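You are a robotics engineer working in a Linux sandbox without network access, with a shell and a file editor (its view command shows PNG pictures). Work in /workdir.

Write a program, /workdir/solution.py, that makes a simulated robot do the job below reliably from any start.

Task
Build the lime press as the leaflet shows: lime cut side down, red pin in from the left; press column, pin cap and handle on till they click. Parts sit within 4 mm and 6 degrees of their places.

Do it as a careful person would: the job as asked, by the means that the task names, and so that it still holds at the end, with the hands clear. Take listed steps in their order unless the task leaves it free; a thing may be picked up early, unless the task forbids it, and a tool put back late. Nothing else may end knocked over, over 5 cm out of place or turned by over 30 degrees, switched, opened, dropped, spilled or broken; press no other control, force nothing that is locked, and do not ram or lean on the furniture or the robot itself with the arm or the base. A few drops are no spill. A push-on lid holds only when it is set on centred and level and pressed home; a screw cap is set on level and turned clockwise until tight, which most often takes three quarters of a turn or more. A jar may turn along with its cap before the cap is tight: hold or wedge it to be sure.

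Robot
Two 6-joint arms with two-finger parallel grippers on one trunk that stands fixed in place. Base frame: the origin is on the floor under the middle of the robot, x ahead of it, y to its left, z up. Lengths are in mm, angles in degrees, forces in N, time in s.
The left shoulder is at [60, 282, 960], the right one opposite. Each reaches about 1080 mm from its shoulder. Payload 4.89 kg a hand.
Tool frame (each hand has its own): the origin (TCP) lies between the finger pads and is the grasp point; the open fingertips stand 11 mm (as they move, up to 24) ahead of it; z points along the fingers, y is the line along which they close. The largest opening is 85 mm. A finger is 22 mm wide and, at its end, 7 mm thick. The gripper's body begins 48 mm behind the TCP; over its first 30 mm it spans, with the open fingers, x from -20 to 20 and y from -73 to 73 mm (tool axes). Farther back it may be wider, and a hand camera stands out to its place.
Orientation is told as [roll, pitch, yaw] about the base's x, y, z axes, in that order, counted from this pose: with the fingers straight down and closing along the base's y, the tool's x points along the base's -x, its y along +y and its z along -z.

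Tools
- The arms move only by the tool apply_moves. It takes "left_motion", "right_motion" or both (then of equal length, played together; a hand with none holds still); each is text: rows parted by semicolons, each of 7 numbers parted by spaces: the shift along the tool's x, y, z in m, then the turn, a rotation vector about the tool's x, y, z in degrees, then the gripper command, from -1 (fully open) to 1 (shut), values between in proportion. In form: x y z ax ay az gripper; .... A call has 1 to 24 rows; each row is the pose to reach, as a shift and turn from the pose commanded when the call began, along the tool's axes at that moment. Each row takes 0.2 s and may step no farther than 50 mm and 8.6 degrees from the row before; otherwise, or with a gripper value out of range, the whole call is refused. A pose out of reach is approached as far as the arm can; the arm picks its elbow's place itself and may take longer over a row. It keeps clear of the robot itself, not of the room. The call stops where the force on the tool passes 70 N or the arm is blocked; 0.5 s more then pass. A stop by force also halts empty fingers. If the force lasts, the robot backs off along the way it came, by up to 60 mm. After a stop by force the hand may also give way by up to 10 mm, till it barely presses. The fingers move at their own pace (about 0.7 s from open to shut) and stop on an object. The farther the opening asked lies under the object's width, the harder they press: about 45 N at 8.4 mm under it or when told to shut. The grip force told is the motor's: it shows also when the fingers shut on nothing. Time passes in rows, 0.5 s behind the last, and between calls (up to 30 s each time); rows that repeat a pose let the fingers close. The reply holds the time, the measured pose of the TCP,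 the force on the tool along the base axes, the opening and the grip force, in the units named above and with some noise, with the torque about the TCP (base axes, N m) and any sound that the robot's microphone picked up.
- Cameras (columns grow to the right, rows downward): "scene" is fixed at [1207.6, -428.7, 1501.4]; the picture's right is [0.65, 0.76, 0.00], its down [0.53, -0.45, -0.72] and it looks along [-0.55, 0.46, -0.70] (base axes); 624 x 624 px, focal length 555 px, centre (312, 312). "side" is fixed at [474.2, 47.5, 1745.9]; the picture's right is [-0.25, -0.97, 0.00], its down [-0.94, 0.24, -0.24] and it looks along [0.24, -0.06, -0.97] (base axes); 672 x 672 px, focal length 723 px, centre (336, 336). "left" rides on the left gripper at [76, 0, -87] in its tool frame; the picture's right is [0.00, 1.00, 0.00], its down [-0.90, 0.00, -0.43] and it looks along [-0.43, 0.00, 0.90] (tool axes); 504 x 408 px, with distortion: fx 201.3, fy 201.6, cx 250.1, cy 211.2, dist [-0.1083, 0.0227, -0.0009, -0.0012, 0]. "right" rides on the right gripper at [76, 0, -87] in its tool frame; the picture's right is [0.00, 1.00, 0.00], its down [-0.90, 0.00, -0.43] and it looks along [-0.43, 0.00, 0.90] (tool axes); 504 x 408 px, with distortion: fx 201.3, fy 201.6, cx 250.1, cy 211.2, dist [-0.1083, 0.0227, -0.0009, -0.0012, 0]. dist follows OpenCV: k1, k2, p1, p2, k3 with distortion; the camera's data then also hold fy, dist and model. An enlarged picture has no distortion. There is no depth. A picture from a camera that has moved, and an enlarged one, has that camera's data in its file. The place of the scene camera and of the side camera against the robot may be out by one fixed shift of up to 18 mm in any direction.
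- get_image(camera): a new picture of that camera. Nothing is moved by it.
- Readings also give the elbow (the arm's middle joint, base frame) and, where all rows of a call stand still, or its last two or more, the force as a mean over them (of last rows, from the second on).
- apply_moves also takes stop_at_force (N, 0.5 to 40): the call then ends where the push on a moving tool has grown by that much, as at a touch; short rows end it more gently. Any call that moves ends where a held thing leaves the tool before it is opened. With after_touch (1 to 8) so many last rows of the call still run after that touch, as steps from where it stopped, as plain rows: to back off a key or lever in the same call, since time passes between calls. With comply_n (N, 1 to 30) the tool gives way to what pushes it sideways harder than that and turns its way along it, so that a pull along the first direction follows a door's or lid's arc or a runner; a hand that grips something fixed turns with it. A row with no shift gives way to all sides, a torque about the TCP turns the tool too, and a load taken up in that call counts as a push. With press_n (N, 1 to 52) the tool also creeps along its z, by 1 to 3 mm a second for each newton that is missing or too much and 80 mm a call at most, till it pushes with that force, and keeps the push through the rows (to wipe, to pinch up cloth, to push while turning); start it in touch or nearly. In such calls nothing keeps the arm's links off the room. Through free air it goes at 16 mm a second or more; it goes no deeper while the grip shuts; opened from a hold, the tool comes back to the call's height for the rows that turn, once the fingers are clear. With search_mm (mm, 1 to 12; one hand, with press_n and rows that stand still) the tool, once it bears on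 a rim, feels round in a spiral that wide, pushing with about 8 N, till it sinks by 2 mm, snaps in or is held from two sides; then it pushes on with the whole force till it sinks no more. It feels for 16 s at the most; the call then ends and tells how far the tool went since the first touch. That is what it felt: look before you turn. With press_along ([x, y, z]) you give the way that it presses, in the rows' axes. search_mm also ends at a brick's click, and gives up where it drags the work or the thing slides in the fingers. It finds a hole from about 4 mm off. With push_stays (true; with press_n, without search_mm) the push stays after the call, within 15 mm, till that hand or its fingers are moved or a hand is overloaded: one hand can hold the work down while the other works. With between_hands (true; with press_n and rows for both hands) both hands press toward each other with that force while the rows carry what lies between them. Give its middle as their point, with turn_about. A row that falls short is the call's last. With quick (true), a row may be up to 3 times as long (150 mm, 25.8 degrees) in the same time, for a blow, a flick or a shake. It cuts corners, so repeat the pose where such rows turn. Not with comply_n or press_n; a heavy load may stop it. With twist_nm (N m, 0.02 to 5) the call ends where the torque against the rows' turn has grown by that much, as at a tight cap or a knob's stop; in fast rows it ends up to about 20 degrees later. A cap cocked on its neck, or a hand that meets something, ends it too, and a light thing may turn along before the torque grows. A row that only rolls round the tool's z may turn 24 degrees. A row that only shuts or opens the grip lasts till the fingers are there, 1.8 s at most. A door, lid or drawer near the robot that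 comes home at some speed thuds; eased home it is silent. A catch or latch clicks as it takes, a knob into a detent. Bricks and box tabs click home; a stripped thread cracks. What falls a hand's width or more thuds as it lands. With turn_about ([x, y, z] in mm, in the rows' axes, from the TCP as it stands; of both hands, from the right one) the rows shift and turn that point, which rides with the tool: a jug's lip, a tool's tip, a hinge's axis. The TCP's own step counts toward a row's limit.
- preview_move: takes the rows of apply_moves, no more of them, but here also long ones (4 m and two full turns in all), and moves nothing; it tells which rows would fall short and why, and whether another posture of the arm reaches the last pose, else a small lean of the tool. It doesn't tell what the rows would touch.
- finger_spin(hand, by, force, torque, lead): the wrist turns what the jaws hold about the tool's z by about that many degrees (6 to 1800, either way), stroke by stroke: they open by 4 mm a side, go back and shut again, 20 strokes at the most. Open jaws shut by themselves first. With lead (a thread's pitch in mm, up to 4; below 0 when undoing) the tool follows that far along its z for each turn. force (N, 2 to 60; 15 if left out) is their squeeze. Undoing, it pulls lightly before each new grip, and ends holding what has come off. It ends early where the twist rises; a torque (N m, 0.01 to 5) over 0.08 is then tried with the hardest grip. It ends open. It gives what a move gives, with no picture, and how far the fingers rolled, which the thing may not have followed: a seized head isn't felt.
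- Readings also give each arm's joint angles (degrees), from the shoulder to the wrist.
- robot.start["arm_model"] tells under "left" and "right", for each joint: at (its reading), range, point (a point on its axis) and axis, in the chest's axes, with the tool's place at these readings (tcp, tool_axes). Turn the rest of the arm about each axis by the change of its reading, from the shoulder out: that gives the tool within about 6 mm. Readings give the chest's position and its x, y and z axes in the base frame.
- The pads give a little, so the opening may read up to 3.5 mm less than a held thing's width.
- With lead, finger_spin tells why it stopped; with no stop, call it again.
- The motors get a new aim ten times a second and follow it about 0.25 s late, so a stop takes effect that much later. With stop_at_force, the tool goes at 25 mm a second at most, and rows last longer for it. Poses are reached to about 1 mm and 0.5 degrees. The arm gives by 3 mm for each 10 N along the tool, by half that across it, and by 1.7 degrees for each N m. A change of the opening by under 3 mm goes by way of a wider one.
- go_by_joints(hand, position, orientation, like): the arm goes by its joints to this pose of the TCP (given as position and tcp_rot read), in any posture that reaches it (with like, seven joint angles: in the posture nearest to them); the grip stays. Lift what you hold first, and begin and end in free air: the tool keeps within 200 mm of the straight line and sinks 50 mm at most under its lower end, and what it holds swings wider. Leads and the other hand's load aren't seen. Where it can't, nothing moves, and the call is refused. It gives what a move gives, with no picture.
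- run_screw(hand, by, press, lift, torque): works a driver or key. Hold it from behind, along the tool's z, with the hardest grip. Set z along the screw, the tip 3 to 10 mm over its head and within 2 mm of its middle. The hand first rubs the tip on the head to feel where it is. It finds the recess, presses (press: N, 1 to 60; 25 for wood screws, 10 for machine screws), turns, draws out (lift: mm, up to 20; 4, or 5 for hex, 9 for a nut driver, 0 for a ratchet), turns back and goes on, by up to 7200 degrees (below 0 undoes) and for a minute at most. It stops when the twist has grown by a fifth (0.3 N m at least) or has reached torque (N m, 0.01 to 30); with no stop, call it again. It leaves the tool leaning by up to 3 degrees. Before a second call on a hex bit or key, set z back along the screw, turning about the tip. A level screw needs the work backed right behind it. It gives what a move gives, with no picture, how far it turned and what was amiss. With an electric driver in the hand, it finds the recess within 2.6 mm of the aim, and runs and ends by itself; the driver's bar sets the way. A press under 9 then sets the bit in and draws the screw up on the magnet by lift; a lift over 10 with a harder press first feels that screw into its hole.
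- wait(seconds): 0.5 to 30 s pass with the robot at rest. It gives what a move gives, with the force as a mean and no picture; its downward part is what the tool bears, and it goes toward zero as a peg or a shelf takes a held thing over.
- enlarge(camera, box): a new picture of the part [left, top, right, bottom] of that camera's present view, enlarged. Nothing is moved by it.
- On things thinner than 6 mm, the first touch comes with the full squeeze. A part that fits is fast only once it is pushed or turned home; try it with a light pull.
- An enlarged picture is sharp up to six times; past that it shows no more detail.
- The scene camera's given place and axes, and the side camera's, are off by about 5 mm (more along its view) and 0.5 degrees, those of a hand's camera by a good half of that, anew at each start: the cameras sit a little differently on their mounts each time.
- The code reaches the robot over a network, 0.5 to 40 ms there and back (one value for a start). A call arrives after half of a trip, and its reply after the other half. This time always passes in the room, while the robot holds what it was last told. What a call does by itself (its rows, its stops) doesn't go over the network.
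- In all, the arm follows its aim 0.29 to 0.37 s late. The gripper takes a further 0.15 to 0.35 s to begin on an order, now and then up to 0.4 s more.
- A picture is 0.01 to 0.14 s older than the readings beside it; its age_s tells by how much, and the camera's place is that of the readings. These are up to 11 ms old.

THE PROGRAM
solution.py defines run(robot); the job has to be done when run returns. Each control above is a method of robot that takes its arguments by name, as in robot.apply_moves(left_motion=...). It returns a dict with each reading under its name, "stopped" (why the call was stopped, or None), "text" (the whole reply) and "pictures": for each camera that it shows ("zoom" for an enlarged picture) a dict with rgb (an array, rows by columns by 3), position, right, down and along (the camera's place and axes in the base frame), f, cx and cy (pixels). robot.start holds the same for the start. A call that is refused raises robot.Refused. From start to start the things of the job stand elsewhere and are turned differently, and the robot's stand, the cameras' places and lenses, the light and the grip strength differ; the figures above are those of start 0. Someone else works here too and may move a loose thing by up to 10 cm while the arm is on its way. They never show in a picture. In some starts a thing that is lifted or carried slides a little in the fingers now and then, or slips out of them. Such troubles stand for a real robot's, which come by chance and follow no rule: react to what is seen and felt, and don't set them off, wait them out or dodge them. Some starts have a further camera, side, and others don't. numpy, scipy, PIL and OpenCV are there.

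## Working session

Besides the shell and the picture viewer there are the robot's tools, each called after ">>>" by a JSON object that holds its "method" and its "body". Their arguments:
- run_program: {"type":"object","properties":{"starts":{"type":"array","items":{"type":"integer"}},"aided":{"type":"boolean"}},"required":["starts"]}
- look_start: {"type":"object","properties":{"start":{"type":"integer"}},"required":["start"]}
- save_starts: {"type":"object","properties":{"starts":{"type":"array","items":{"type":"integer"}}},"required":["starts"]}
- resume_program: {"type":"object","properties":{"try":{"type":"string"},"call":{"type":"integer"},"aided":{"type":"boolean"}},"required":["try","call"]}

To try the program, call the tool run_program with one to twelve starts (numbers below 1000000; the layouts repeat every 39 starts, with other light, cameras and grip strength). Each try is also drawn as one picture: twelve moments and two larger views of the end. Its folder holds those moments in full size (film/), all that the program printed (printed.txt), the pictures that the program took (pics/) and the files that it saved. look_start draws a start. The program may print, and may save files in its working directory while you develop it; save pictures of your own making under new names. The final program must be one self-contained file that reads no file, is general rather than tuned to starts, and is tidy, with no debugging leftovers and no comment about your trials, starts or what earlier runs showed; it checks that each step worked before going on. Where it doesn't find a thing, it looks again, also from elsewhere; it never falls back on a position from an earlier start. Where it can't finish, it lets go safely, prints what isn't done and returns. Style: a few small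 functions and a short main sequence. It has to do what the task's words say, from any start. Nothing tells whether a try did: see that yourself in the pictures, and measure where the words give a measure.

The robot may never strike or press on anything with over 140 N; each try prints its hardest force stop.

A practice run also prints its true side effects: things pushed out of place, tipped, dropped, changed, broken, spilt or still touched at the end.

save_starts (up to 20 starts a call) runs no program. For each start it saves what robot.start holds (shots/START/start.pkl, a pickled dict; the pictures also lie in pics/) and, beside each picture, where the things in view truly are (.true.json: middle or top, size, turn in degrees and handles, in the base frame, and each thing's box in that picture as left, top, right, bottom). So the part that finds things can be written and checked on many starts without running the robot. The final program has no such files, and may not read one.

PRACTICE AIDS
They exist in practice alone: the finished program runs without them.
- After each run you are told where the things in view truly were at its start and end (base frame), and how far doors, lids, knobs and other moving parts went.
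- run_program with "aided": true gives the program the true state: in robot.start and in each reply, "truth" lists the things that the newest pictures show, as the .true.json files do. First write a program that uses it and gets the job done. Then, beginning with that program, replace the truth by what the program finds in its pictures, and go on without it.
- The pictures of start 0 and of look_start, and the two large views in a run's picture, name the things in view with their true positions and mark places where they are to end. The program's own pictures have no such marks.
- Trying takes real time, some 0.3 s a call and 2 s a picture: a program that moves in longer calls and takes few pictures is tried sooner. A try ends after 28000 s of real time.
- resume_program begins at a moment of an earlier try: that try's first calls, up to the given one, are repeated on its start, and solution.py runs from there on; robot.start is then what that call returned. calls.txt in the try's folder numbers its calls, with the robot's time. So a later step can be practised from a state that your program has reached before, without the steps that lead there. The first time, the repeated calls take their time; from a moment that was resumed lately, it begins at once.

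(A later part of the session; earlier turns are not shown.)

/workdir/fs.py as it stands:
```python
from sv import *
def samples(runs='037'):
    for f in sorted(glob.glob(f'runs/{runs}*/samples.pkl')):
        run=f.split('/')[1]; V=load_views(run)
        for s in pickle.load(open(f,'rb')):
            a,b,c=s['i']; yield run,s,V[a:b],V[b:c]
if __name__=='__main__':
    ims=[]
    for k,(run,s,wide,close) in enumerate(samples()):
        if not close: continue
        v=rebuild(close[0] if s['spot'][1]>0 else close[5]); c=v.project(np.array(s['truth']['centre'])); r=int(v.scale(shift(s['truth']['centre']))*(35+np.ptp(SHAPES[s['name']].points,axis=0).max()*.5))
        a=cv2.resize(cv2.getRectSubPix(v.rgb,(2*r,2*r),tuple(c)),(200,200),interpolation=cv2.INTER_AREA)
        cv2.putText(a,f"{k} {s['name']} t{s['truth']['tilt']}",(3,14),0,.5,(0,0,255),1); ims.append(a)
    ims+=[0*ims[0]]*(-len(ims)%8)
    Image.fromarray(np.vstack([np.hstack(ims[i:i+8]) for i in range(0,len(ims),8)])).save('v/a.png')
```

```bash
cd /workdir; ps aux | grep ft.py | head; cat /tmp/c.txt | tail -60; echo; cat /tmp/w.txt | tail -60; wc -l src/*.py
```

```text
agent     7726  0.0  0.0   4320  2660 ?        S    01:26   0:00 grep ft.py
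0 bracket t90 agree 0.53 d1 t90 T 75
1 funnel t2 agree 0.68 d1 t2 T 45
2 strainer t0 agree 0.61 d1 t179 ends [1096, 949] T 59
3 lime t0 agree 0.60 d2 t3 T 34
4 lever t64 agree 0.42 d1 t116 T 64
5 strainer t0 agree 0.60 d1 t179 ends [949, 850] T 50
6 lime t2 agree 0.59 d5 t24 T 29
7 pin t100 agree 0.44 d1 t78 T 34
8 cap t0 agree 0.70 d1 t180 ends [272, 109] T 42
9 handle t90 agree 0.38 d0 t91 ends [225, 248] T 29
10 pin t87 agree 0.50 d1 t94 T 35
11 cap t90 agree 0.56 d1 t91 ends [186, 98] T 38
12 handle t117 agree 0.47 d1 t62 ends [431, 361] T 55
13 column t0 agree 0.45 d1 t0 T 69
14 beaker t0 agree 0.55 d1 t0 ends [724, 362] T 49
15 bracket t162 agree 0.50 d0 t162 T 65
16 column t6 agree 0.45 d1 t6 T 127
17 beaker t0 agree 0.61 d0 t0 ends [917, 525] T 86

   70 src/a_geom.py
   97 src/b_shape.py
  188 src/c_fit.py
  106 src/d_parts.py
  205 src/e_arm.py
  180 src/f_find.py
  109 src/g_cell.py
  126 src/h_plan.py
  175 src/i_look.py
  274 src/j_steps.py
 1530 totalcat: /tmp/w.txt: No such file or directory
```

```bash
cd /workdir; cat src/a_geom.py src/b_shape.py src/c_fit.py
```

```text
"""Builds the lime press: finds the parts with the hand cameras and puts them together in the leaflet's order."""
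import contextlib
import functools
import itertools
import re
from typing import NamedTuple

import cv2
import numpy as np
from scipy.ndimage import gaussian_filter, maximum_filter1d
from scipy.spatial.transform import Rotation

X, Y, Z = np.eye(3)
inv = np.linalg.inv
norm = np.linalg.norm


class Trouble(Exception):
    """A step did not work."""


# ---------------------------------------------------------------- poses (4 x 4, mm)

def unit(v):
    return np.asarray(v, float) / norm(v)


def frame(axes=np.eye(3), origin=(0, 0, 0)):
    pose = np.eye(4)
    pose[:3, :3], pose[:3, 3] = axes, origin
    return pose


def shift(*v):
    return frame(origin=np.ravel(v))


def turn(axis, degrees):
    return frame(Rotation.from_rotvec(np.multiply(axis, degrees), degrees=True).as_matrix())


def nudge(step):
    """The pose for three shifts (mm) and a rotation vector (degrees)."""
    return shift(step[:3]) @ turn(step[3:], 1)


def difference(a, b):
    """The step, in a's axes, for which a @ nudge(step) is b."""
    rel = inv(a) @ b
    return np.r_[rel[:3, 3], Rotation.from_matrix(rel[:3, :3]).as_rotvec(degrees=True)]


def distance(a, b):
    return norm(a[:3, 3] - b[:3, 3])


def apply(pose, points):
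    return np.asarray(points) @ pose[:3, :3].T + pose[:3, 3]


def angle(a, b):
    return np.degrees(np.arctan2(norm(np.cross(a, b)), np.dot(a, b)))


def heading(v):
    return np.degrees(np.arctan2(v[1], v[0]))


def raised(pose, height):
    return shift(0, 0, height) @ pose

# ---------------------------------------------------------------- shapes

def circle(sides=36):
    a = np.linspace(0, 2 * np.pi, sides, endpoint=False)
    return np.c_[np.cos(a), np.sin(a)]


SQUARE = np.array([(1., -1), (1, 1), (-1, 1), (-1, -1)])
ALONG_X, ALONG_Y = turn(Y, 90), turn(X, -90)


def rounded(half_x, half_y, radius):
    arcs = [np.radians(np.linspace(-90, 0, 7) + 90 * i) for i in range(4)]
    return np.vstack([corner * (half_x - radius, half_y - radius) + radius * np.c_[np.cos(a), np.sin(a)]
                      for corner, a in zip(SQUARE, arcs)])


def loft(outline, profile, place=np.eye(4)):
    """A surface as a grid of points: the outline at each (scale, height) of the profile."""
    return np.array([apply(place, np.c_[outline * s, np.full(len(outline), h)]) for s, h in profile])


def prism(outline, low, high, place=np.eye(4)):
    middle = np.mean(outline, 0)
    return loft(outline - middle, [(0, low), (1, low), (1, high), (0, high)], place @ shift(*middle, 0))


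def box(x, y, z):
    return prism(SQUARE * (np.ptp(x) / 2, np.ptp(y) / 2), *z, shift(np.mean(x), np.mean(y), 0))


def lathe(profile, place=np.eye(4)):
    return loft(circle(), profile, place)


def dome(radius, height, start=0):
    return [(radius * np.cos(a), height * np.sin(a)) for a in np.radians(np.arange(start, 91, 10))]


def scatter(triangle, spacing):
    a, b, c = triangle
    u, v = (g.reshape(-1, 1) for g in np.meshgrid(*[np.arange(0, 1, spacing / norm(p - a)) for p in (b, c)]))
    return (a + u * (b - a) + v * (c - a))[(u + v).ravel() <= 1]


class Shape:
    """Triangles, points along their edges with the normals of the faces to both sides, and a cloud of points."""

    def __init__(self, *grids, spacing=2.0):
        self.grids, triangles, edges = grids, [], []
        for g in grids:
            beside = np.roll(g, -1, 1)
            normal = np.cross(beside[1:] - g[:-1], g[1:] - beside[:-1])
            normal /= norm(normal, axis=2, keepdims=True) + 1e-9
            triangles += [np.stack([g[:-1], beside[:-1], g[1:]], 2), np.stack([beside[:-1], beside[1:], g[1:]], 2)]
            rims = np.concatenate([-normal[:1], normal, -normal[-1:]])
            edges += [np.stack([g, beside, rims[:-1], rims[1:]], 2),
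                      np.stack([g[:-1], g[1:], np.roll(normal, 1, 1), normal], 2)]
        triangles = np.concatenate([t.reshape(-1, 3, 3) for t in triangles])
        area = norm(np.cross(triangles[:, 1] - triangles[:, 0], triangles[:, 2] - triangles[:, 0]), axis=1)
        self.triangles = triangles[area > 1e-4]
        start, end, left, right = np.concatenate([e.reshape(-1, 4, 3) for e in edges]).transpose(1, 0, 2)
        length = norm(end - start, axis=1)
        count = np.where((length > 1e-3) & ((left * right).sum(1) < 0.99999), np.ceil(length / spacing), 0).astype(int)
        edge = np.repeat(np.arange(len(count)), count)
        along = np.concatenate([(np.arange(n) + 0.5) / n for n in count if n])
        self.points = start[edge] + along[:, None] * (end - start)[edge]
        self.tangents = (end - start)[edge] / length[edge, None]
        self.left, self.right = left[edge], right[edge]
        self.sharp = (self.left * self.right).sum(1) < 0.8
        self.middle, self.size = (self.points.min(0) + self.points.max(0)) / 2, np.ptp(self.points, axis=0).max()
        large = self.triangles[area[area > 1e-4] > (3 * spacing) ** 2]
        cloud = np.vstack([self.points] + [scatter(t, 1.5 * spacing) for t in large])
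        self.cloud = cloud[np.unique(cloud // (1.5 * spacing), axis=0, return_index=True)[1]]

    def edges(self, eye, screens, most):
        """At most so many points, with tangents, on the creases and outlines that are visible from the eye."""
        rays = eye - self.points
        a, b = (rays * self.left).sum(1) > 0, (rays * self.right).sum(1) > 0
        drawn = np.flatnonzero((a != b) | (self.sharp & a))
        drawn = drawn[::len(drawn) // most + 1]
        drawn = drawn[~hidden(self.points[drawn], eye, np.concatenate([self.triangles, screens]))]
        return self.points[drawn], self.tangents[drawn]


def hidden(points, eye, triangles):
    """Which points lie behind one of the triangles, as seen from the eye."""
    corners, rays = (triangles - eye).astype(np.float32), (points - eye).astype(np.float32)
    u, v = corners[:, [1, 2, 0]], corners[:, [2, 0, 1]]
    sides = u[..., [1, 2, 0]] * v[..., [2, 0, 1]] - u[..., [2, 0, 1]] * v[..., [1, 2, 0]]
    volume = (corners[:, 0] * sides[:, 0]).sum(1)
    sides = sides[abs(volume) > 1e-3] / volume[abs(volume) > 1e-3, None, None]
    a, b, c = (rays @ sides[:, i].T for i in range(3))
    nearness = np.where((a >= 0) & (b >= 0) & (c >= 0), a + b + c, 0).max(1, initial=0)
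    return nearness > 1 + 0.8 / norm(rays, axis=1)


# ---------------------------------------------------------------- pictures and edge fitting

class View:
    """An undistorted picture; its camera's given pose is corrected by mounts[camera]."""

    def __init__(self, camera, picture, mounts, screens=np.zeros((0, 3, 3))):
        self.camera, self.mounts, self.screens, self.rgb = camera, mounts, screens, picture["rgb"]
        axes = Rotation.from_matrix(np.c_[picture["right"], picture["down"], picture["along"]])
        self.given = frame(axes.as_matrix(), picture["position"])
        self.f, self.centre = picture["f"], np.array([picture["cx"], picture["cy"]]) - 0.5
        self.fields, self.edges, self.corrected = {}, {}, {}
        self.tone, self.level = (cv2.GaussianBlur(self.rgb.astype(np.float32), (0, 0), blur) for blur in (1, 4))

    @property
    def pose(self):
        mount = tuple(self.mounts[self.camera])
        if mount not in self.corrected:
            self.corrected[mount] = self.given @ nudge(mount)
        return self.corrected[mount]

    def project(self, points):
        local = apply(inv(self.pose), points)
        return self.f * local[..., :2] / np.maximum(local[..., 2:], 1) + self.centre

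    def covers(self, pixels, margin=2):
        return ((pixels >= margin) & (pixels < np.array(self.rgb.shape[1::-1]) - 1 - margin)).all(-1)

    def outline(self, shape, pose, most=1200):
        """The shape's visible edge points (own frame), their pixels and the edges' normals in the picture."""
        back, key = inv(pose), (shape, most)
        if key not in self.edges or (abs(back @ self.edges[key][0] - np.eye(4)) > (0.03, 0.03, 0.03, 2)).any():
            self.edges[key] = pose, shape.edges(apply(back, self.pose[:3, 3]), apply(back, self.screens), most)
        points, tangents = self.edges[key][1]
        pixels = self.project(apply(pose, points))
        along = self.project(apply(pose, points + tangents)) - pixels
        length = norm(along, axis=1)
        keep = self.covers(pixels) & (length > 0.25 * self.scale(pose))
        return points[keep], pixels[keep], (along[:, ::-1] * (1, -1))[keep] / length[keep, None]

    def scale(self, pose):
        """Pixels per mm at that place."""
        return self.f / max(apply(inv(self.pose), pose[:3, 3])[2], 50)

    def edge_field(self, blur):
        """Thin edges as vectors of twice their direction, smeared over so many pixels."""
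        if blur not in self.fields:
            dx, dy = (cv2.Sobel(self.tone, -1, *d) / (4 * self.level + 100) for d in ((1, 0), (0, 1)))
            double = np.dstack([(dx * dx - dy * dy).sum(2), (2 * dx * dy).sum(2)])
            power = norm(double, axis=2)
            half = np.arctan2(double[..., 1], double[..., 0]) / 2
            grid, across = np.dstack(np.indices(power.shape)[::-1]), np.dstack([np.cos(half), np.sin(half)])
            crest = (power >= sample(power, grid + across)) & (power >= sample(power, grid - across))
            thin = double * (crest / (power + EDGE_CONTRAST ** 2))[..., None]
            self.fields[blur] = cv2.GaussianBlur(thin, (0, 0), blur) * blur * 2.5
        return self.fields[blur]

    def coloured(self, colour):
        """Where the picture shows that colour, judged against the wood of the table."""
        if colour not in self.fields:
            logs = np.log(self.tone + 4)
            chroma = logs[..., 1:] - logs[..., :1] - WOOD
            wood = norm(chroma, axis=2) < 0.17
            chroma -= np.median(chroma[wood], 0) if wood.sum() > 5000 else 0
            light = logs[..., 0] - np.median(logs[wood, 0] if wood.sum() > 5000 else logs[..., 0])
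            self.fields[colour] = COLOURS[colour](chroma[..., 0], chroma[..., 1], light).astype(np.float32)
        return self.fields[colour]

    def nearest_edges(self, pixels, normals, reach):
        """How far along each normal the likeliest edge lies (px), and how sure that edge is (0 to 1)."""
        steps = np.arange(-np.ceil(reach) - 2, np.ceil(reach) + 3)
        line = pixels[:, None] + steps[:, None] * normals[:, None]
        aside = 1.5 * (normals[:, ::-1] * (1, -1))[:, None]
        tone = sum(sample(self.tone, line + k * aside) for k in (-1, 0, 1)) / 3
        slope = norm((tone[:, 2:] - tone[:, :-2]) / (sample(self.level, pixels[:, None]) + 25), axis=2)
        before, here, after = slope[:, :-2], slope[:, 1:-1], slope[:, 2:]
        sure = np.where((here > before) & (here >= after), here ** 2 / (here ** 2 + EDGE_CONTRAST ** 2), 0)
        where = steps[2:-2] + 0.5 * (before - after) / np.minimum(before - 2 * here + after, -1e-6)
        best = np.arange(len(pixels)), (sure * np.exp(-(steps[2:-2] / reach) ** 2)).argmax(1)
        return np.where(sure[best] > 0, where[best], 0), sure[best]


def sample(image, pixels):
    grid = pixels.astype(np.float32)
    return cv2.remap(image, grid[..., 0], grid[..., 1], cv2.INTER_LINEAR, borderMode=cv2.BORDER_REPLICATE)


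def motion_terms(levers, pulls):
    """How a measure with these gradients changes as its points shift (per mm) and turn (per degree)."""
    return np.c_[pulls, np.radians(np.cross(levers, pulls))]


def edge_equations(view, shape, pose, reach):
    """Per edge point: its miss (mm), its weight, and the miss's slopes by the pose and by the camera's mount."""
    points, pixels, normals = view.outline(shape, pose)
    if not len(points):
        return np.zeros(0), np.zeros(0), np.zeros((0, 6)), np.zeros((0, 6))
    scale, to_camera = view.scale(pose), inv(view.pose) @ pose
    reach = max(reach * scale, 2.0)
    miss, sure = view.nearest_edges(pixels, normals, reach)
    local = apply(to_camera, points)
    pulls = np.c_[normals, -(normals * local[:, :2]).sum(1) / local[:, 2]] * view.f / local[:, 2:] / scale
    weight = sure / (1 + (miss / (0.4 * reach)) ** 2)
    return miss / scale, weight, motion_terms(points, pulls @ to_camera[:3, :3]), -motion_terms(local, pulls)


def fit_together(shapes, guesses, spreads, views, reaches, cameras=()):
    """The poses that lay the shapes' edges on those in their views; the cameras' mounts are adjusted too.

    A spread tells how far (mm, degrees, own axes) the guess may be off.
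    """
    poses, mounts = list(guesses), views[0][0].mounts
    prior = 1 / np.maximum(np.concatenate([*spreads, *[MOUNT_SPREAD] * len(cameras)]), 1e-3) ** 2
    for reach in reaches:
        off = np.concatenate([-difference(*pair) for pair in zip(poses, guesses)] + [mounts[c] for c in cameras])
        lhs, rhs = np.diag(prior), -prior * off
        for i, shape in enumerate(shapes):
            for view in views[i]:
                miss, weight, by_pose, by_mount = edge_equations(view, shape, poses[i], reach)
                slopes = np.hstack([by_pose * (i == k) for k in range(len(shapes))]
                                   + [by_mount * (view.camera == c) for c in cameras])
                weighted = slopes.T * weight / EDGE_NOISE ** 2
                lhs, rhs = lhs + weighted @ slopes, rhs + weighted @ miss
        steps = np.linalg.solve(lhs, rhs).reshape(-1, 6)
        poses = [pose @ nudge(step) for pose, step in zip(poses, steps)]
        for camera, step in zip(cameras, steps[len(shapes):]):
            mounts[camera] += step
    return poses


def fit(shape, guess, views, spread, reaches=(4, 3, 2, 1.5, 1, 0.7, 0.7)):
    return fit_together([shape], [guess], [spread], [views], reaches)[0]


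def edge_scores(shape, pose, views, shifts, grain):
    """For each shift (n x 3, base frame) of the pose, roughly how well the views show the shape's edges there."""
    total, count = np.zeros(len(shifts)), 20
    for view in views:
        points, _, normals = view.outline(shape, pose, 200)
        if len(points):
            points, (nx, ny) = apply(pose, points), normals.T
            field = view.edge_field(max(1, round(0.7 * grain * view.scale(pose))))
            found = sample(field, view.project(points + shifts[:, None]))
            total += np.minimum(found[..., 0] * (nx * nx - ny * ny) + found[..., 1] * 2 * nx * ny, 1).sum(1)
            count += len(points)
    return total / count


def search(shape, guesses, views, shifts, grain, spread):
    """The best fit near any of the guessed poses under any of the shifts, which lie grain mm apart."""
    scores = np.array([edge_scores(shape, guess, views, shifts, grain) for guess in guesses])
    likeliest = np.argsort(-scores.max(1))[:3]
    fits = [fit(shape, shift(shifts[scores[i].argmax()]) @ guesses[i], views, spread) for i in likeliest]
    return max(fits, key=lambda pose: agreement(shape, pose, views))


def lattice(u, v, reach, grain):
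    """Shifts that cover a disc in the plane of u and v."""
    steps = np.arange(-(reach // grain), reach // grain + 1) * grain
    return np.array([a * u + b * v for a in steps for b in steps if np.hypot(a, b) <= reach])


def edge_support(shape, pose, views, reach=1.0):
    """For each of the shape's visible edge points, how well the views show it where the pose puts it (0 to 1)."""
    return np.concatenate([edge_equations(view, shape, pose, reach)[1] for view in views])


def agreement(shape, pose, views, reach=1.0):
    weights = edge_support(shape, pose, views, reach)
    return weights.sum() / max(len(weights), 20)


MOUNT_SPREAD = np.array([2.5, 2.5, 5.0, 0.3, 0.3, 0.3])
EDGE_NOISE = 2.5
EDGE_CONTRAST = 0.12

WOOD = np.array([-0.3, -0.74])
COLOURS = {  # by the logarithms of green over red, of blue over red and of red, each less the wood's
    "wood": lambda g, b, r: (abs(g) < 0.08) & (abs(b) < 0.2),
    "paper": lambda g, b, r: (g > 0.2) | (b > 0.45),
    "beige": lambda g, b, r: (abs(g - 0.145) < 0.075) & (abs(b - 0.31) < 0.14),
    "grey": lambda g, b, r: (abs(g - 0.27) < 0.14) & (b > 0.47) & (r > -1),
    "black": lambda g, b, r: (abs(g - 0.25) < 0.2) & (b > 0.35) & (r < -0.7),
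    "green": lambda g, b, r: g > 0.42,
    "yellow": lambda g, b, r: (abs(g) < 0.25) & (b < -0.55),
    "red": lambda g, b, r: 0.4 * b - g > 0.28,
    "brown": lambda g, b, r: abs(0.4 * b - g - 0.2) < 0.12,
}
```

```bash
cd /workdir; cat src/d_parts.py src/e_arm.py
```

```text
# ---------------------------------------------------------------- the parts
# Each part's axes are those of the built press: x from the handle to the column, y to the left, z up.

CHEEK = [(-14.9, -118), (-14.9, -139.6), (-9.9, -144.6), (9.9, -144.6), (14.9, -139.6), (14.9, -118)]
BAR = [(-99.4, 6.3), (-99.4, -6.7), (-7.3, -6.7), (-9.6, 2.8), (-20.7, 2.8), (-20.7, 6.3)]
TRAY = [loft(rounded(130, 100, 12), [(1, 0), (1, 15)]), loft(rounded(124, 94, 7), [(1, 15), (1, 5), (0, 5)])]
SHAPES = {
    "leaflet": Shape(prism([(-96, 0), (0, -265), (96, 0)], -210, 210, ALONG_Y), spacing=8),
    "left tray": Shape(*TRAY, lathe([(29.8, 5), (29.8, 27.5), (26.5, 27.5), (26.5, 5)], shift(68, 42, 0)),
                       loft(SQUARE, [(19, 5), (19, 17), (16, 17), (16, 5)], shift(68, -42, 0)), spacing=4),
    "right tray": Shape(*TRAY, spacing=4),
    "base": Shape(prism(rounded(84.6, 54.6, 13.7), 0.6, 17),
                  loft(SQUARE, [(15.65, 17), (15.65, 14.5)], shift(54.8, 0, 0)),
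                  lathe([(26, 17), (26, 14.5)], shift(-20, 0, 0)), spacing=3),
    "column": Shape(box((-14.9, 14.9), (-14.9, 14.9), (0.2, 118)), box((-18.7, 18.7), (-18.7, 18.7), (69.6, 74.9)),
                    prism(CHEEK, 6.5, 14.9, ALONG_Y), prism(CHEEK, -14.9, -6.5, ALONG_Y),
                    box((9.7, 14.9), (-6.5, 6.5), (118, 128.4)), box((-14.9, -9.7), (-6.5, 6.5), (118, 128.4)),
                    lathe([(4.4, -14.9), (4.4, 14.9)], shift(0, 0, 133) @ ALONG_Y)),
    "beaker": Shape(lathe([(0, 0.3), (24.8, 0.3), (24.4, 51.7), (22.3, 51.7), (22.3, 2.7), (0, 2.7)])),
    "bracket": Shape(loft(SQUARE, [(15.45, 0), (19.3, 0), (19.3, 33.3), (15.45, 33.3), (15.45, 0)]),
                     lathe([(26.2, 0), (31.8, 0), (31.8, 11.1), (26.2, 11.1), (26.2, 0)], shift(-75, 0, 0)),
                     box((-45, -19.3), (-8.7, 8.7), (0, 11.6))),
    "funnel": Shape(lathe([(0, 0), (6, 0), (25.6, 11.7), (25.6, 21.7), (29.45, 21.7), (29.45, 31.6), (26.65, 31.6),
                           (26.65, 24.2), (22, 24.2), (22, 11.5), (3, 1)])),
    "strainer": Shape(lathe([(0, 5.7), (21.85, 5.7), (21.85, 1.2), (22.85, 0.2), (25.4, 0.2), (25.4, 15.9),
                             (22.85, 15.9), (21.85, 14.9), (21.85, 10.4), (0, 10.4)])),
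    "lime": Shape(lathe([(0, 0)] + dome(21.1, 24.4))),
    "lever": Shape(lathe([(4.3, -5.8), (10, -5.8), (10, 5.8), (4.3, 5.8), (4.3, -5.8)], ALONG_Y),
                   prism(BAR, -5.8, 5.8, ALONG_Y), lathe(dome(21, 5.1, -90), shift(-75.4, 0, -12.6)),
                   lathe([(0, -123.3), (3.5, -123.3), (5, -121.8), (5, -99.4)], ALONG_X)),
    "pin": Shape(lathe([(0, -41.5), (2.2, -41.5), (4, -39.7), (4, 0), (10.9, 0), (10.9, 13.1), (0, 13.1)], ALONG_Y)),
    "cap": Shape(lathe([(0, -15.9), (9.9, -15.9), (10.9, -14.9), (10.9, 0), (5.3, 0), (4, -2), (4, -9), (0, -9)],
                       ALONG_Y)),
    "handle": Shape(lathe([(0, -69), (9.9, -69), (11.85, -67.1), (11.85, -1.9), (9.9, 0), (6.4, 0), (5, -2), (5, -20),
                           (0, -20)], ALONG_X)),
}
TELLTALES = {  # what one end shows and the other does not: the strainer's holes, or a bore
    "strainer": Shape(*SHAPES["strainer"].grids, *[lathe([(r, 10.5), (r, 10.7)]) for r in (5, 8, 11, 14, 17)]),
    **{name: SHAPES[name] for name in ("beaker", "cap", "handle")},
}


class Grip(NamedTuple):
    tip: tuple  # where the fingertips go, in the part's axes
    width: float
    yaws: tuple
    leans: range = range(-40, 41, 10)


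class Joint(NamedTuple):
    parent: str
    place: tuple  # in the parent's axes
    way: np.ndarray  # that the part goes in
    stroke: float  # from how far off it has to come straight
    force: float = 8  # the hardest push
    fall: float = 0  # how far over its place the fingers have to leave it


GRIPS = {  # a second grip serves where the first cannot
    "column": [Grip((0, 0, 88), 30, (0, 90, 180, 270))],
    "beaker": [Grip((0, 0, 25), 49, (0,))],
    "bracket": [Grip((0, 0, 13.5), 39, (0, 90, 180, 270), range(-60, 61, 10))],
    "funnel": [Grip((0, 0, 23), 59, (0,), range(-70, 71, 10))],
    "strainer": [Grip((0, 0, 8.5), 51, (0,))],
    "lime": [Grip((0, 0, 2), 42, (0,))],
    "lever": [Grip((-32, 0, -5), 12, (0, 180))],
    "pin": [Grip((0, 16.9, -9.4), 22, (-90,), range(28, 29))],
    "cap": [Grip((0, -17.7, -9.4), 22, (90,), range(28, 29))],
    "handle": [Grip((-35, 0, -6), 24, (0, 180))],
}
PUSHES = {  # from where the fingertips push on a part that is in
    "column": Grip((0, 0, 156), 14, (0, 90, 180, 270)),
    "pin": Grip((0, 44, -10.3), 0, (-90,), range(28, 29)),
}
WRENCHES = {  # turn the base this way or that: one open finger in its socket, the other beside its flank
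    sense: Grip((24, 34.4 * sense, 7.5), 85, (42 * sense, 42 * sense + 180), range(1)) for sense in (1, -1)}
HOOK = Grip((-12, 0, 13), 0, (0,), range(20, 41, 10))  # draws it: shut fingers in its round hollow, from that middle
SOFT_GAPS = {"lime": 37.5}
JOINTS = {  # in the leaflet's order
    "column": Joint("base", (55, 0, 6), -Z, 14, force=26),
    "beaker": Joint("base", (-20, 0, 12.5), -Z, 8),
    "bracket": Joint("column", (0, 0, 75.3), -Z, 73),
    "funnel": Joint("bracket", (-75, 0, -9.5), -Z, 16),
    "strainer": Joint("funnel", (0, 0, 24.5), -Z, 10),
    "lime": Joint("strainer", (0, 0, 10.4), -Z, 10, force=4, fall=3.5),
    "lever": Joint("column", (0, 0, 133), -Z, 25),
    "pin": Joint("column", (0, 15, 133), -Y, 45),
    "cap": Joint("column", (0, -15, 133), Y, 15, force=26),
    "handle": Joint("lever", (-100, 0, 0), X, 27, force=20),
}
CRADLED = ("lever", "pin", "cap", "handle")
CLICKING = ("column", "cap", "handle")
ROUND_ABOUT = {"beaker": Z, "funnel": Z, "strainer": Z, "lime": Z, "pin": Y, "cap": Y, "handle": X}


def twins(name):
    """The turns that leave the part as it is."""
    if name in ROUND_ABOUT:
        return [turn(ROUND_ABOUT[name], a) for a in range(0, 360, 15)]
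    return [np.eye(4), turn(Z, 180)] if name == "column" else [np.eye(4)]


def leeway(name, mm, degrees):
    """A spread of so many mm and degrees, but for the turn that a round part does not show."""
    return np.r_[np.ones(3) * mm, degrees * (1 - ROUND_ABOUT.get(name, np.zeros(3)))]


# ---------------------------------------------------------------- arms and hands

SIDES = {"left": 1, "right": -1}
DOWN = turn(Y, 180)
CAMERA = frame(np.c_[Y, (-0.9026, 0, -0.4304), (-0.4304, 0, 0.9026)], (76, 0, -87))
LONGEST_STRETCH = 806


def shoulder(side):
    return np.array([60, 420 * SIDES[side], 960])


def wrist_axes(side, position, z):
    """The wrist's middle, the way that the arm's first joints point, and the axis that the wrist bends round."""
    middle = position - 242 * z
    x, y, _ = middle - shoulder(side)
    swing = np.arctan2(y, x) + SIDES[side] * np.arcsin(134.3 / max(np.hypot(x, y), 135))
    across = np.array([-np.sin(swing), np.cos(swing), 0])
    return middle, across, unit(np.cross(z, across))


def wrist_joints(side, pose):
    """The middles of the wrist's housings, from the hand to the forearm."""
    middle, across, axis = wrist_axes(side, pose[:3, 3], pose[:3, 2])
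    return np.array([middle, middle - 100 * axis, middle - 100 * axis + 127 * SIDES[side] * across])


def posture(side, pose):
    """How far the arm is stretched (mm), and how far its wrist is bent and rolled (degrees)."""
    x, z = pose[:3, 0], pose[:3, 2]
    middle, across, axis = wrist_axes(side, pose[:3, 3], z)
    stretch = norm(np.cross(middle - 100 * axis - shoulder(side), across))
    return stretch, 90 - angle(z, across), np.degrees(np.arctan2(np.cross(axis, x) @ z, -axis @ x))


def between(side, a, b, step=48):
    """Poses from a to b, a row's length apart; the wrist rolls the way that its stops allow."""
    rolls = posture(side, a)[2], posture(side, b)[2]

    def at(share):
        position, z = a[:3, 3] + share * (b - a)[:3, 3], unit(a[:3, 2] + share * (b - a)[:3, 2])
        x = -apply(turn(z, -np.interp(share, (0, 1), rolls)), wrist_axes(side, position, z)[2])
        return frame(np.c_[x, np.cross(z, x), z], position)

    change = difference(a, b)
    count = int(max(norm(change[:3]) / step, norm(change[3:]) / 8.4)) + 1
    while True:
        poses = [at(share) for share in np.linspace(0, 1, count + 1)]
        widest = max(norm(difference(p, q)[3:]) for p, q in zip(poses, poses[1:]))
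        if widest < 8.45:
            return poses[1:]
        count = int(count * widest / 8.4) + 1


def fingertip(gap):
    """How far the fingertips stand ahead of the TCP."""
    return np.sqrt(57.15 ** 2 - (gap / 2 - 4.9) ** 2) - 32.5


def hand_boxes(gap):
    """The gripper as boxes (low and high corner) in the tool frame; the first two are the fingertips."""
    g, tip = gap / 2, fingertip(gap)
    finger = [((-11, g, tip - 20), (11, g + 7.5, tip)), ((-11, g, tip - 38), (11, g + 16, tip - 20)),
              ((-19, g + 6, -55), (19, g + 30, tip - 38))]
    pairs = [np.sort(np.multiply(b, (1, s, 1)), 0) for b in finger for s in (1, -1)]
    return np.array(pairs + [((-20, -max(g + 30, 63), -85), (20, max(g + 30, 63), -48)),
                             ((-42, -45, -290), (42, 45, -78)), ((-64, -30, -120), (-30, 30, -78)),
                             ((30, -25, -125), (100, 25, -72))])


@functools.cache
def hand_shape(gap):
    return Shape(*[box(*corners.T) for corners in hand_boxes(gap)], spacing=8)


def upright(yaw, lean=0):
    """The tool with its fingers down, leaning them away from its camera."""
    return turn(Z, yaw) @ turn(Y, -lean) @ DOWN


class Grasp(NamedTuple):
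    pose: np.ndarray  # of the tool, in the part's axes
    width: float


class Link:
    """The robot's last readings, the poses that its hands were last sent to, and whether a catch took or let go."""

    def __init__(self, robot):
        self.robot, self.readings = robot, dict(robot.start)
        self.clicked = self.popped = False
        self.aims = {side: self.pose(side) for side in SIDES}

    def pose(self, side):
        axes = Rotation.from_euler("xyz", self.readings[side + "_tcp_rot"], degrees=True).as_matrix()
        return frame(axes, self.readings[side + "_position"]) @ DOWN

    def call(self, control, **arguments):
        reply = getattr(self.robot, control)(**arguments)
        self.readings.update(reply)
        for sound in re.findall("snap|pop", " ".join(re.findall("heard:.*", reply["text"]))):
            self.clicked, self.popped = sound == "snap", self.popped or sound == "pop"
        if reply["stopped"]:
            self.aims = {side: self.pose(side) for side in SIDES}
        return reply


class Hand:
    def __init__(self, link, side):
        self.link, self.side = link, side
        self.load = self.hold = self.width = None  # what it carries: its name, pose in the tool frame and width
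        self.asked_gap, self.wall = 85, -560

    @property
    def pose(self):
        return self.link.pose(self.side)

    @property
    def aim(self):
        return self.link.aims[self.side]

    @property
    def gap(self):
        return float(self.link.readings[self.side + "_finger_gap"])

    @property
    def grasp(self):
        return Grasp(inv(self.hold), self.width)

    def reaches(self, pose, spare):
        stretch, bend, roll = posture(self.side, pose)
        return (280 < stretch < LONGEST_STRETCH - spare and abs(bend) < 72 and abs(roll) < 170 - spare
                and wrist_joints(self.side, pose)[2, 1] > self.wall + 110 + spare)

    def within_reach(self, pose, spare=8):
        """The pose, drawn toward an easy place as far as the arm needs."""
        inward = (np.array([450, 200 * SIDES[self.side], 0]) - pose[:3, 3]) * (1, 1, 0)
        for share in np.arange(0, 1, 0.02):
            if self.reaches(shift(share * inward) @ pose, spare):
                return shift(share * inward) @ pose
        raise Trouble(f"the {self.side} arm cannot take up a pose")

    def rows(self, poses):
        steps = [difference(self.aim, pose) / (1000, 1000, 1000, 1, 1, 1) for pose in poses]
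        grip = np.clip(1 - self.asked_gap / 42.5, -1, 1)
        return ";".join(" ".join(f"{v:.5f}" for v in (*step, grip)) for step in steps)

    def play(self, poses, **options):
        """Send the poses as rows; tells why the hand did not get to the last one, if it did not."""
        while poses:
            batch, poses = poses[:24], poses[24:]
            rows = {self.side + "_motion": self.rows(batch)}
            self.link.aims[self.side] = batch[-1]
            stopped = self.link.call("apply_moves", **rows, **options)["stopped"]
            if stopped and not self.load and (row := re.search(r"row (\d+).*left the tool", stopped)):
                rest = batch[min(int(row[1]), len(batch)) - 1:]
                poses = between(self.side, self.aim, rest[0]) + rest[1:] + poses
            elif stopped:
                return stopped
        if "press_n" not in options and distance(self.pose, self.aim) > 7:
            self.link.aims[self.side] = self.pose
            return "out of reach"

    def move(self, *goals, step=48):
        """Go through the poses in free air."""
        legs = [between(self.side, a, b, step) for a, b in zip((self.aim, *goals), goals)]
        if stopped := self.play([pose for leg in legs for pose in leg] + [goals[-1]]):
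            raise Trouble(f"the {self.side} hand did not arrive ({stopped})")

    def settle(self, goal, way):
        """Go to the pose, and as exactly as the arm can onto its line along that way."""
        self.move(goal, step=4)
        for _ in range(4):
            miss = (goal - self.pose)[:3, 3]
            if norm(np.cross(miss, way)) > 0.6:
                self.move(shift(0.6 * miss) @ self.aim)

    def feel(self, goal, force, step=4):
        """Go slowly toward the pose, till something pushes back with that force."""
        self.play(between(self.side, self.aim, goal, step), stop_at_force=force)

    def press(self, way, force, depth=0, **options):
        """Push along the way with that force, for as long as it takes to go so deep."""
        along = (self.aim[:3, :3].T @ way).round(5).tolist()
        self.play([self.aim] * int(np.clip(5 + depth / 3, 5, 24)), press_n=force, press_along=along, **options)
        self.link.aims[self.side] = shift(way * ((self.pose - self.aim)[:3, 3] @ way)) @ self.aim

    def set_gap(self, gap):
        self.asked_gap = gap
        self.play([self.aim] * 2)

    def picture(self, points):
        """An enlarged picture of what lies round the points."""
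        local = apply(inv(self.pose @ CAMERA), points)
        flat = local[:, :2] / np.maximum(local[:, 2:], 0.55 * norm(local, axis=1, keepdims=True))
        r2 = (flat ** 2).sum(1, keepdims=True)
        pixels = flat * (1 - 0.108 * r2 + 0.023 * r2 ** 2) * 201 + (250, 211)
        half = np.array([252, 204]) * np.clip(((np.ptp(pixels, axis=0) + 16) / (504, 408)).max(), 1 / 6, 1)
        middle = np.clip((pixels.min(0) + pixels.max(0)) / 2, half, (504, 408) - half)
        return self.enlarge(np.round([middle - half, middle + half]).astype(int).ravel().tolist())

    def enlarge(self, part):
        return self.link.call("enlarge", camera=self.side, box=part)["pictures"]["zoom"]
```

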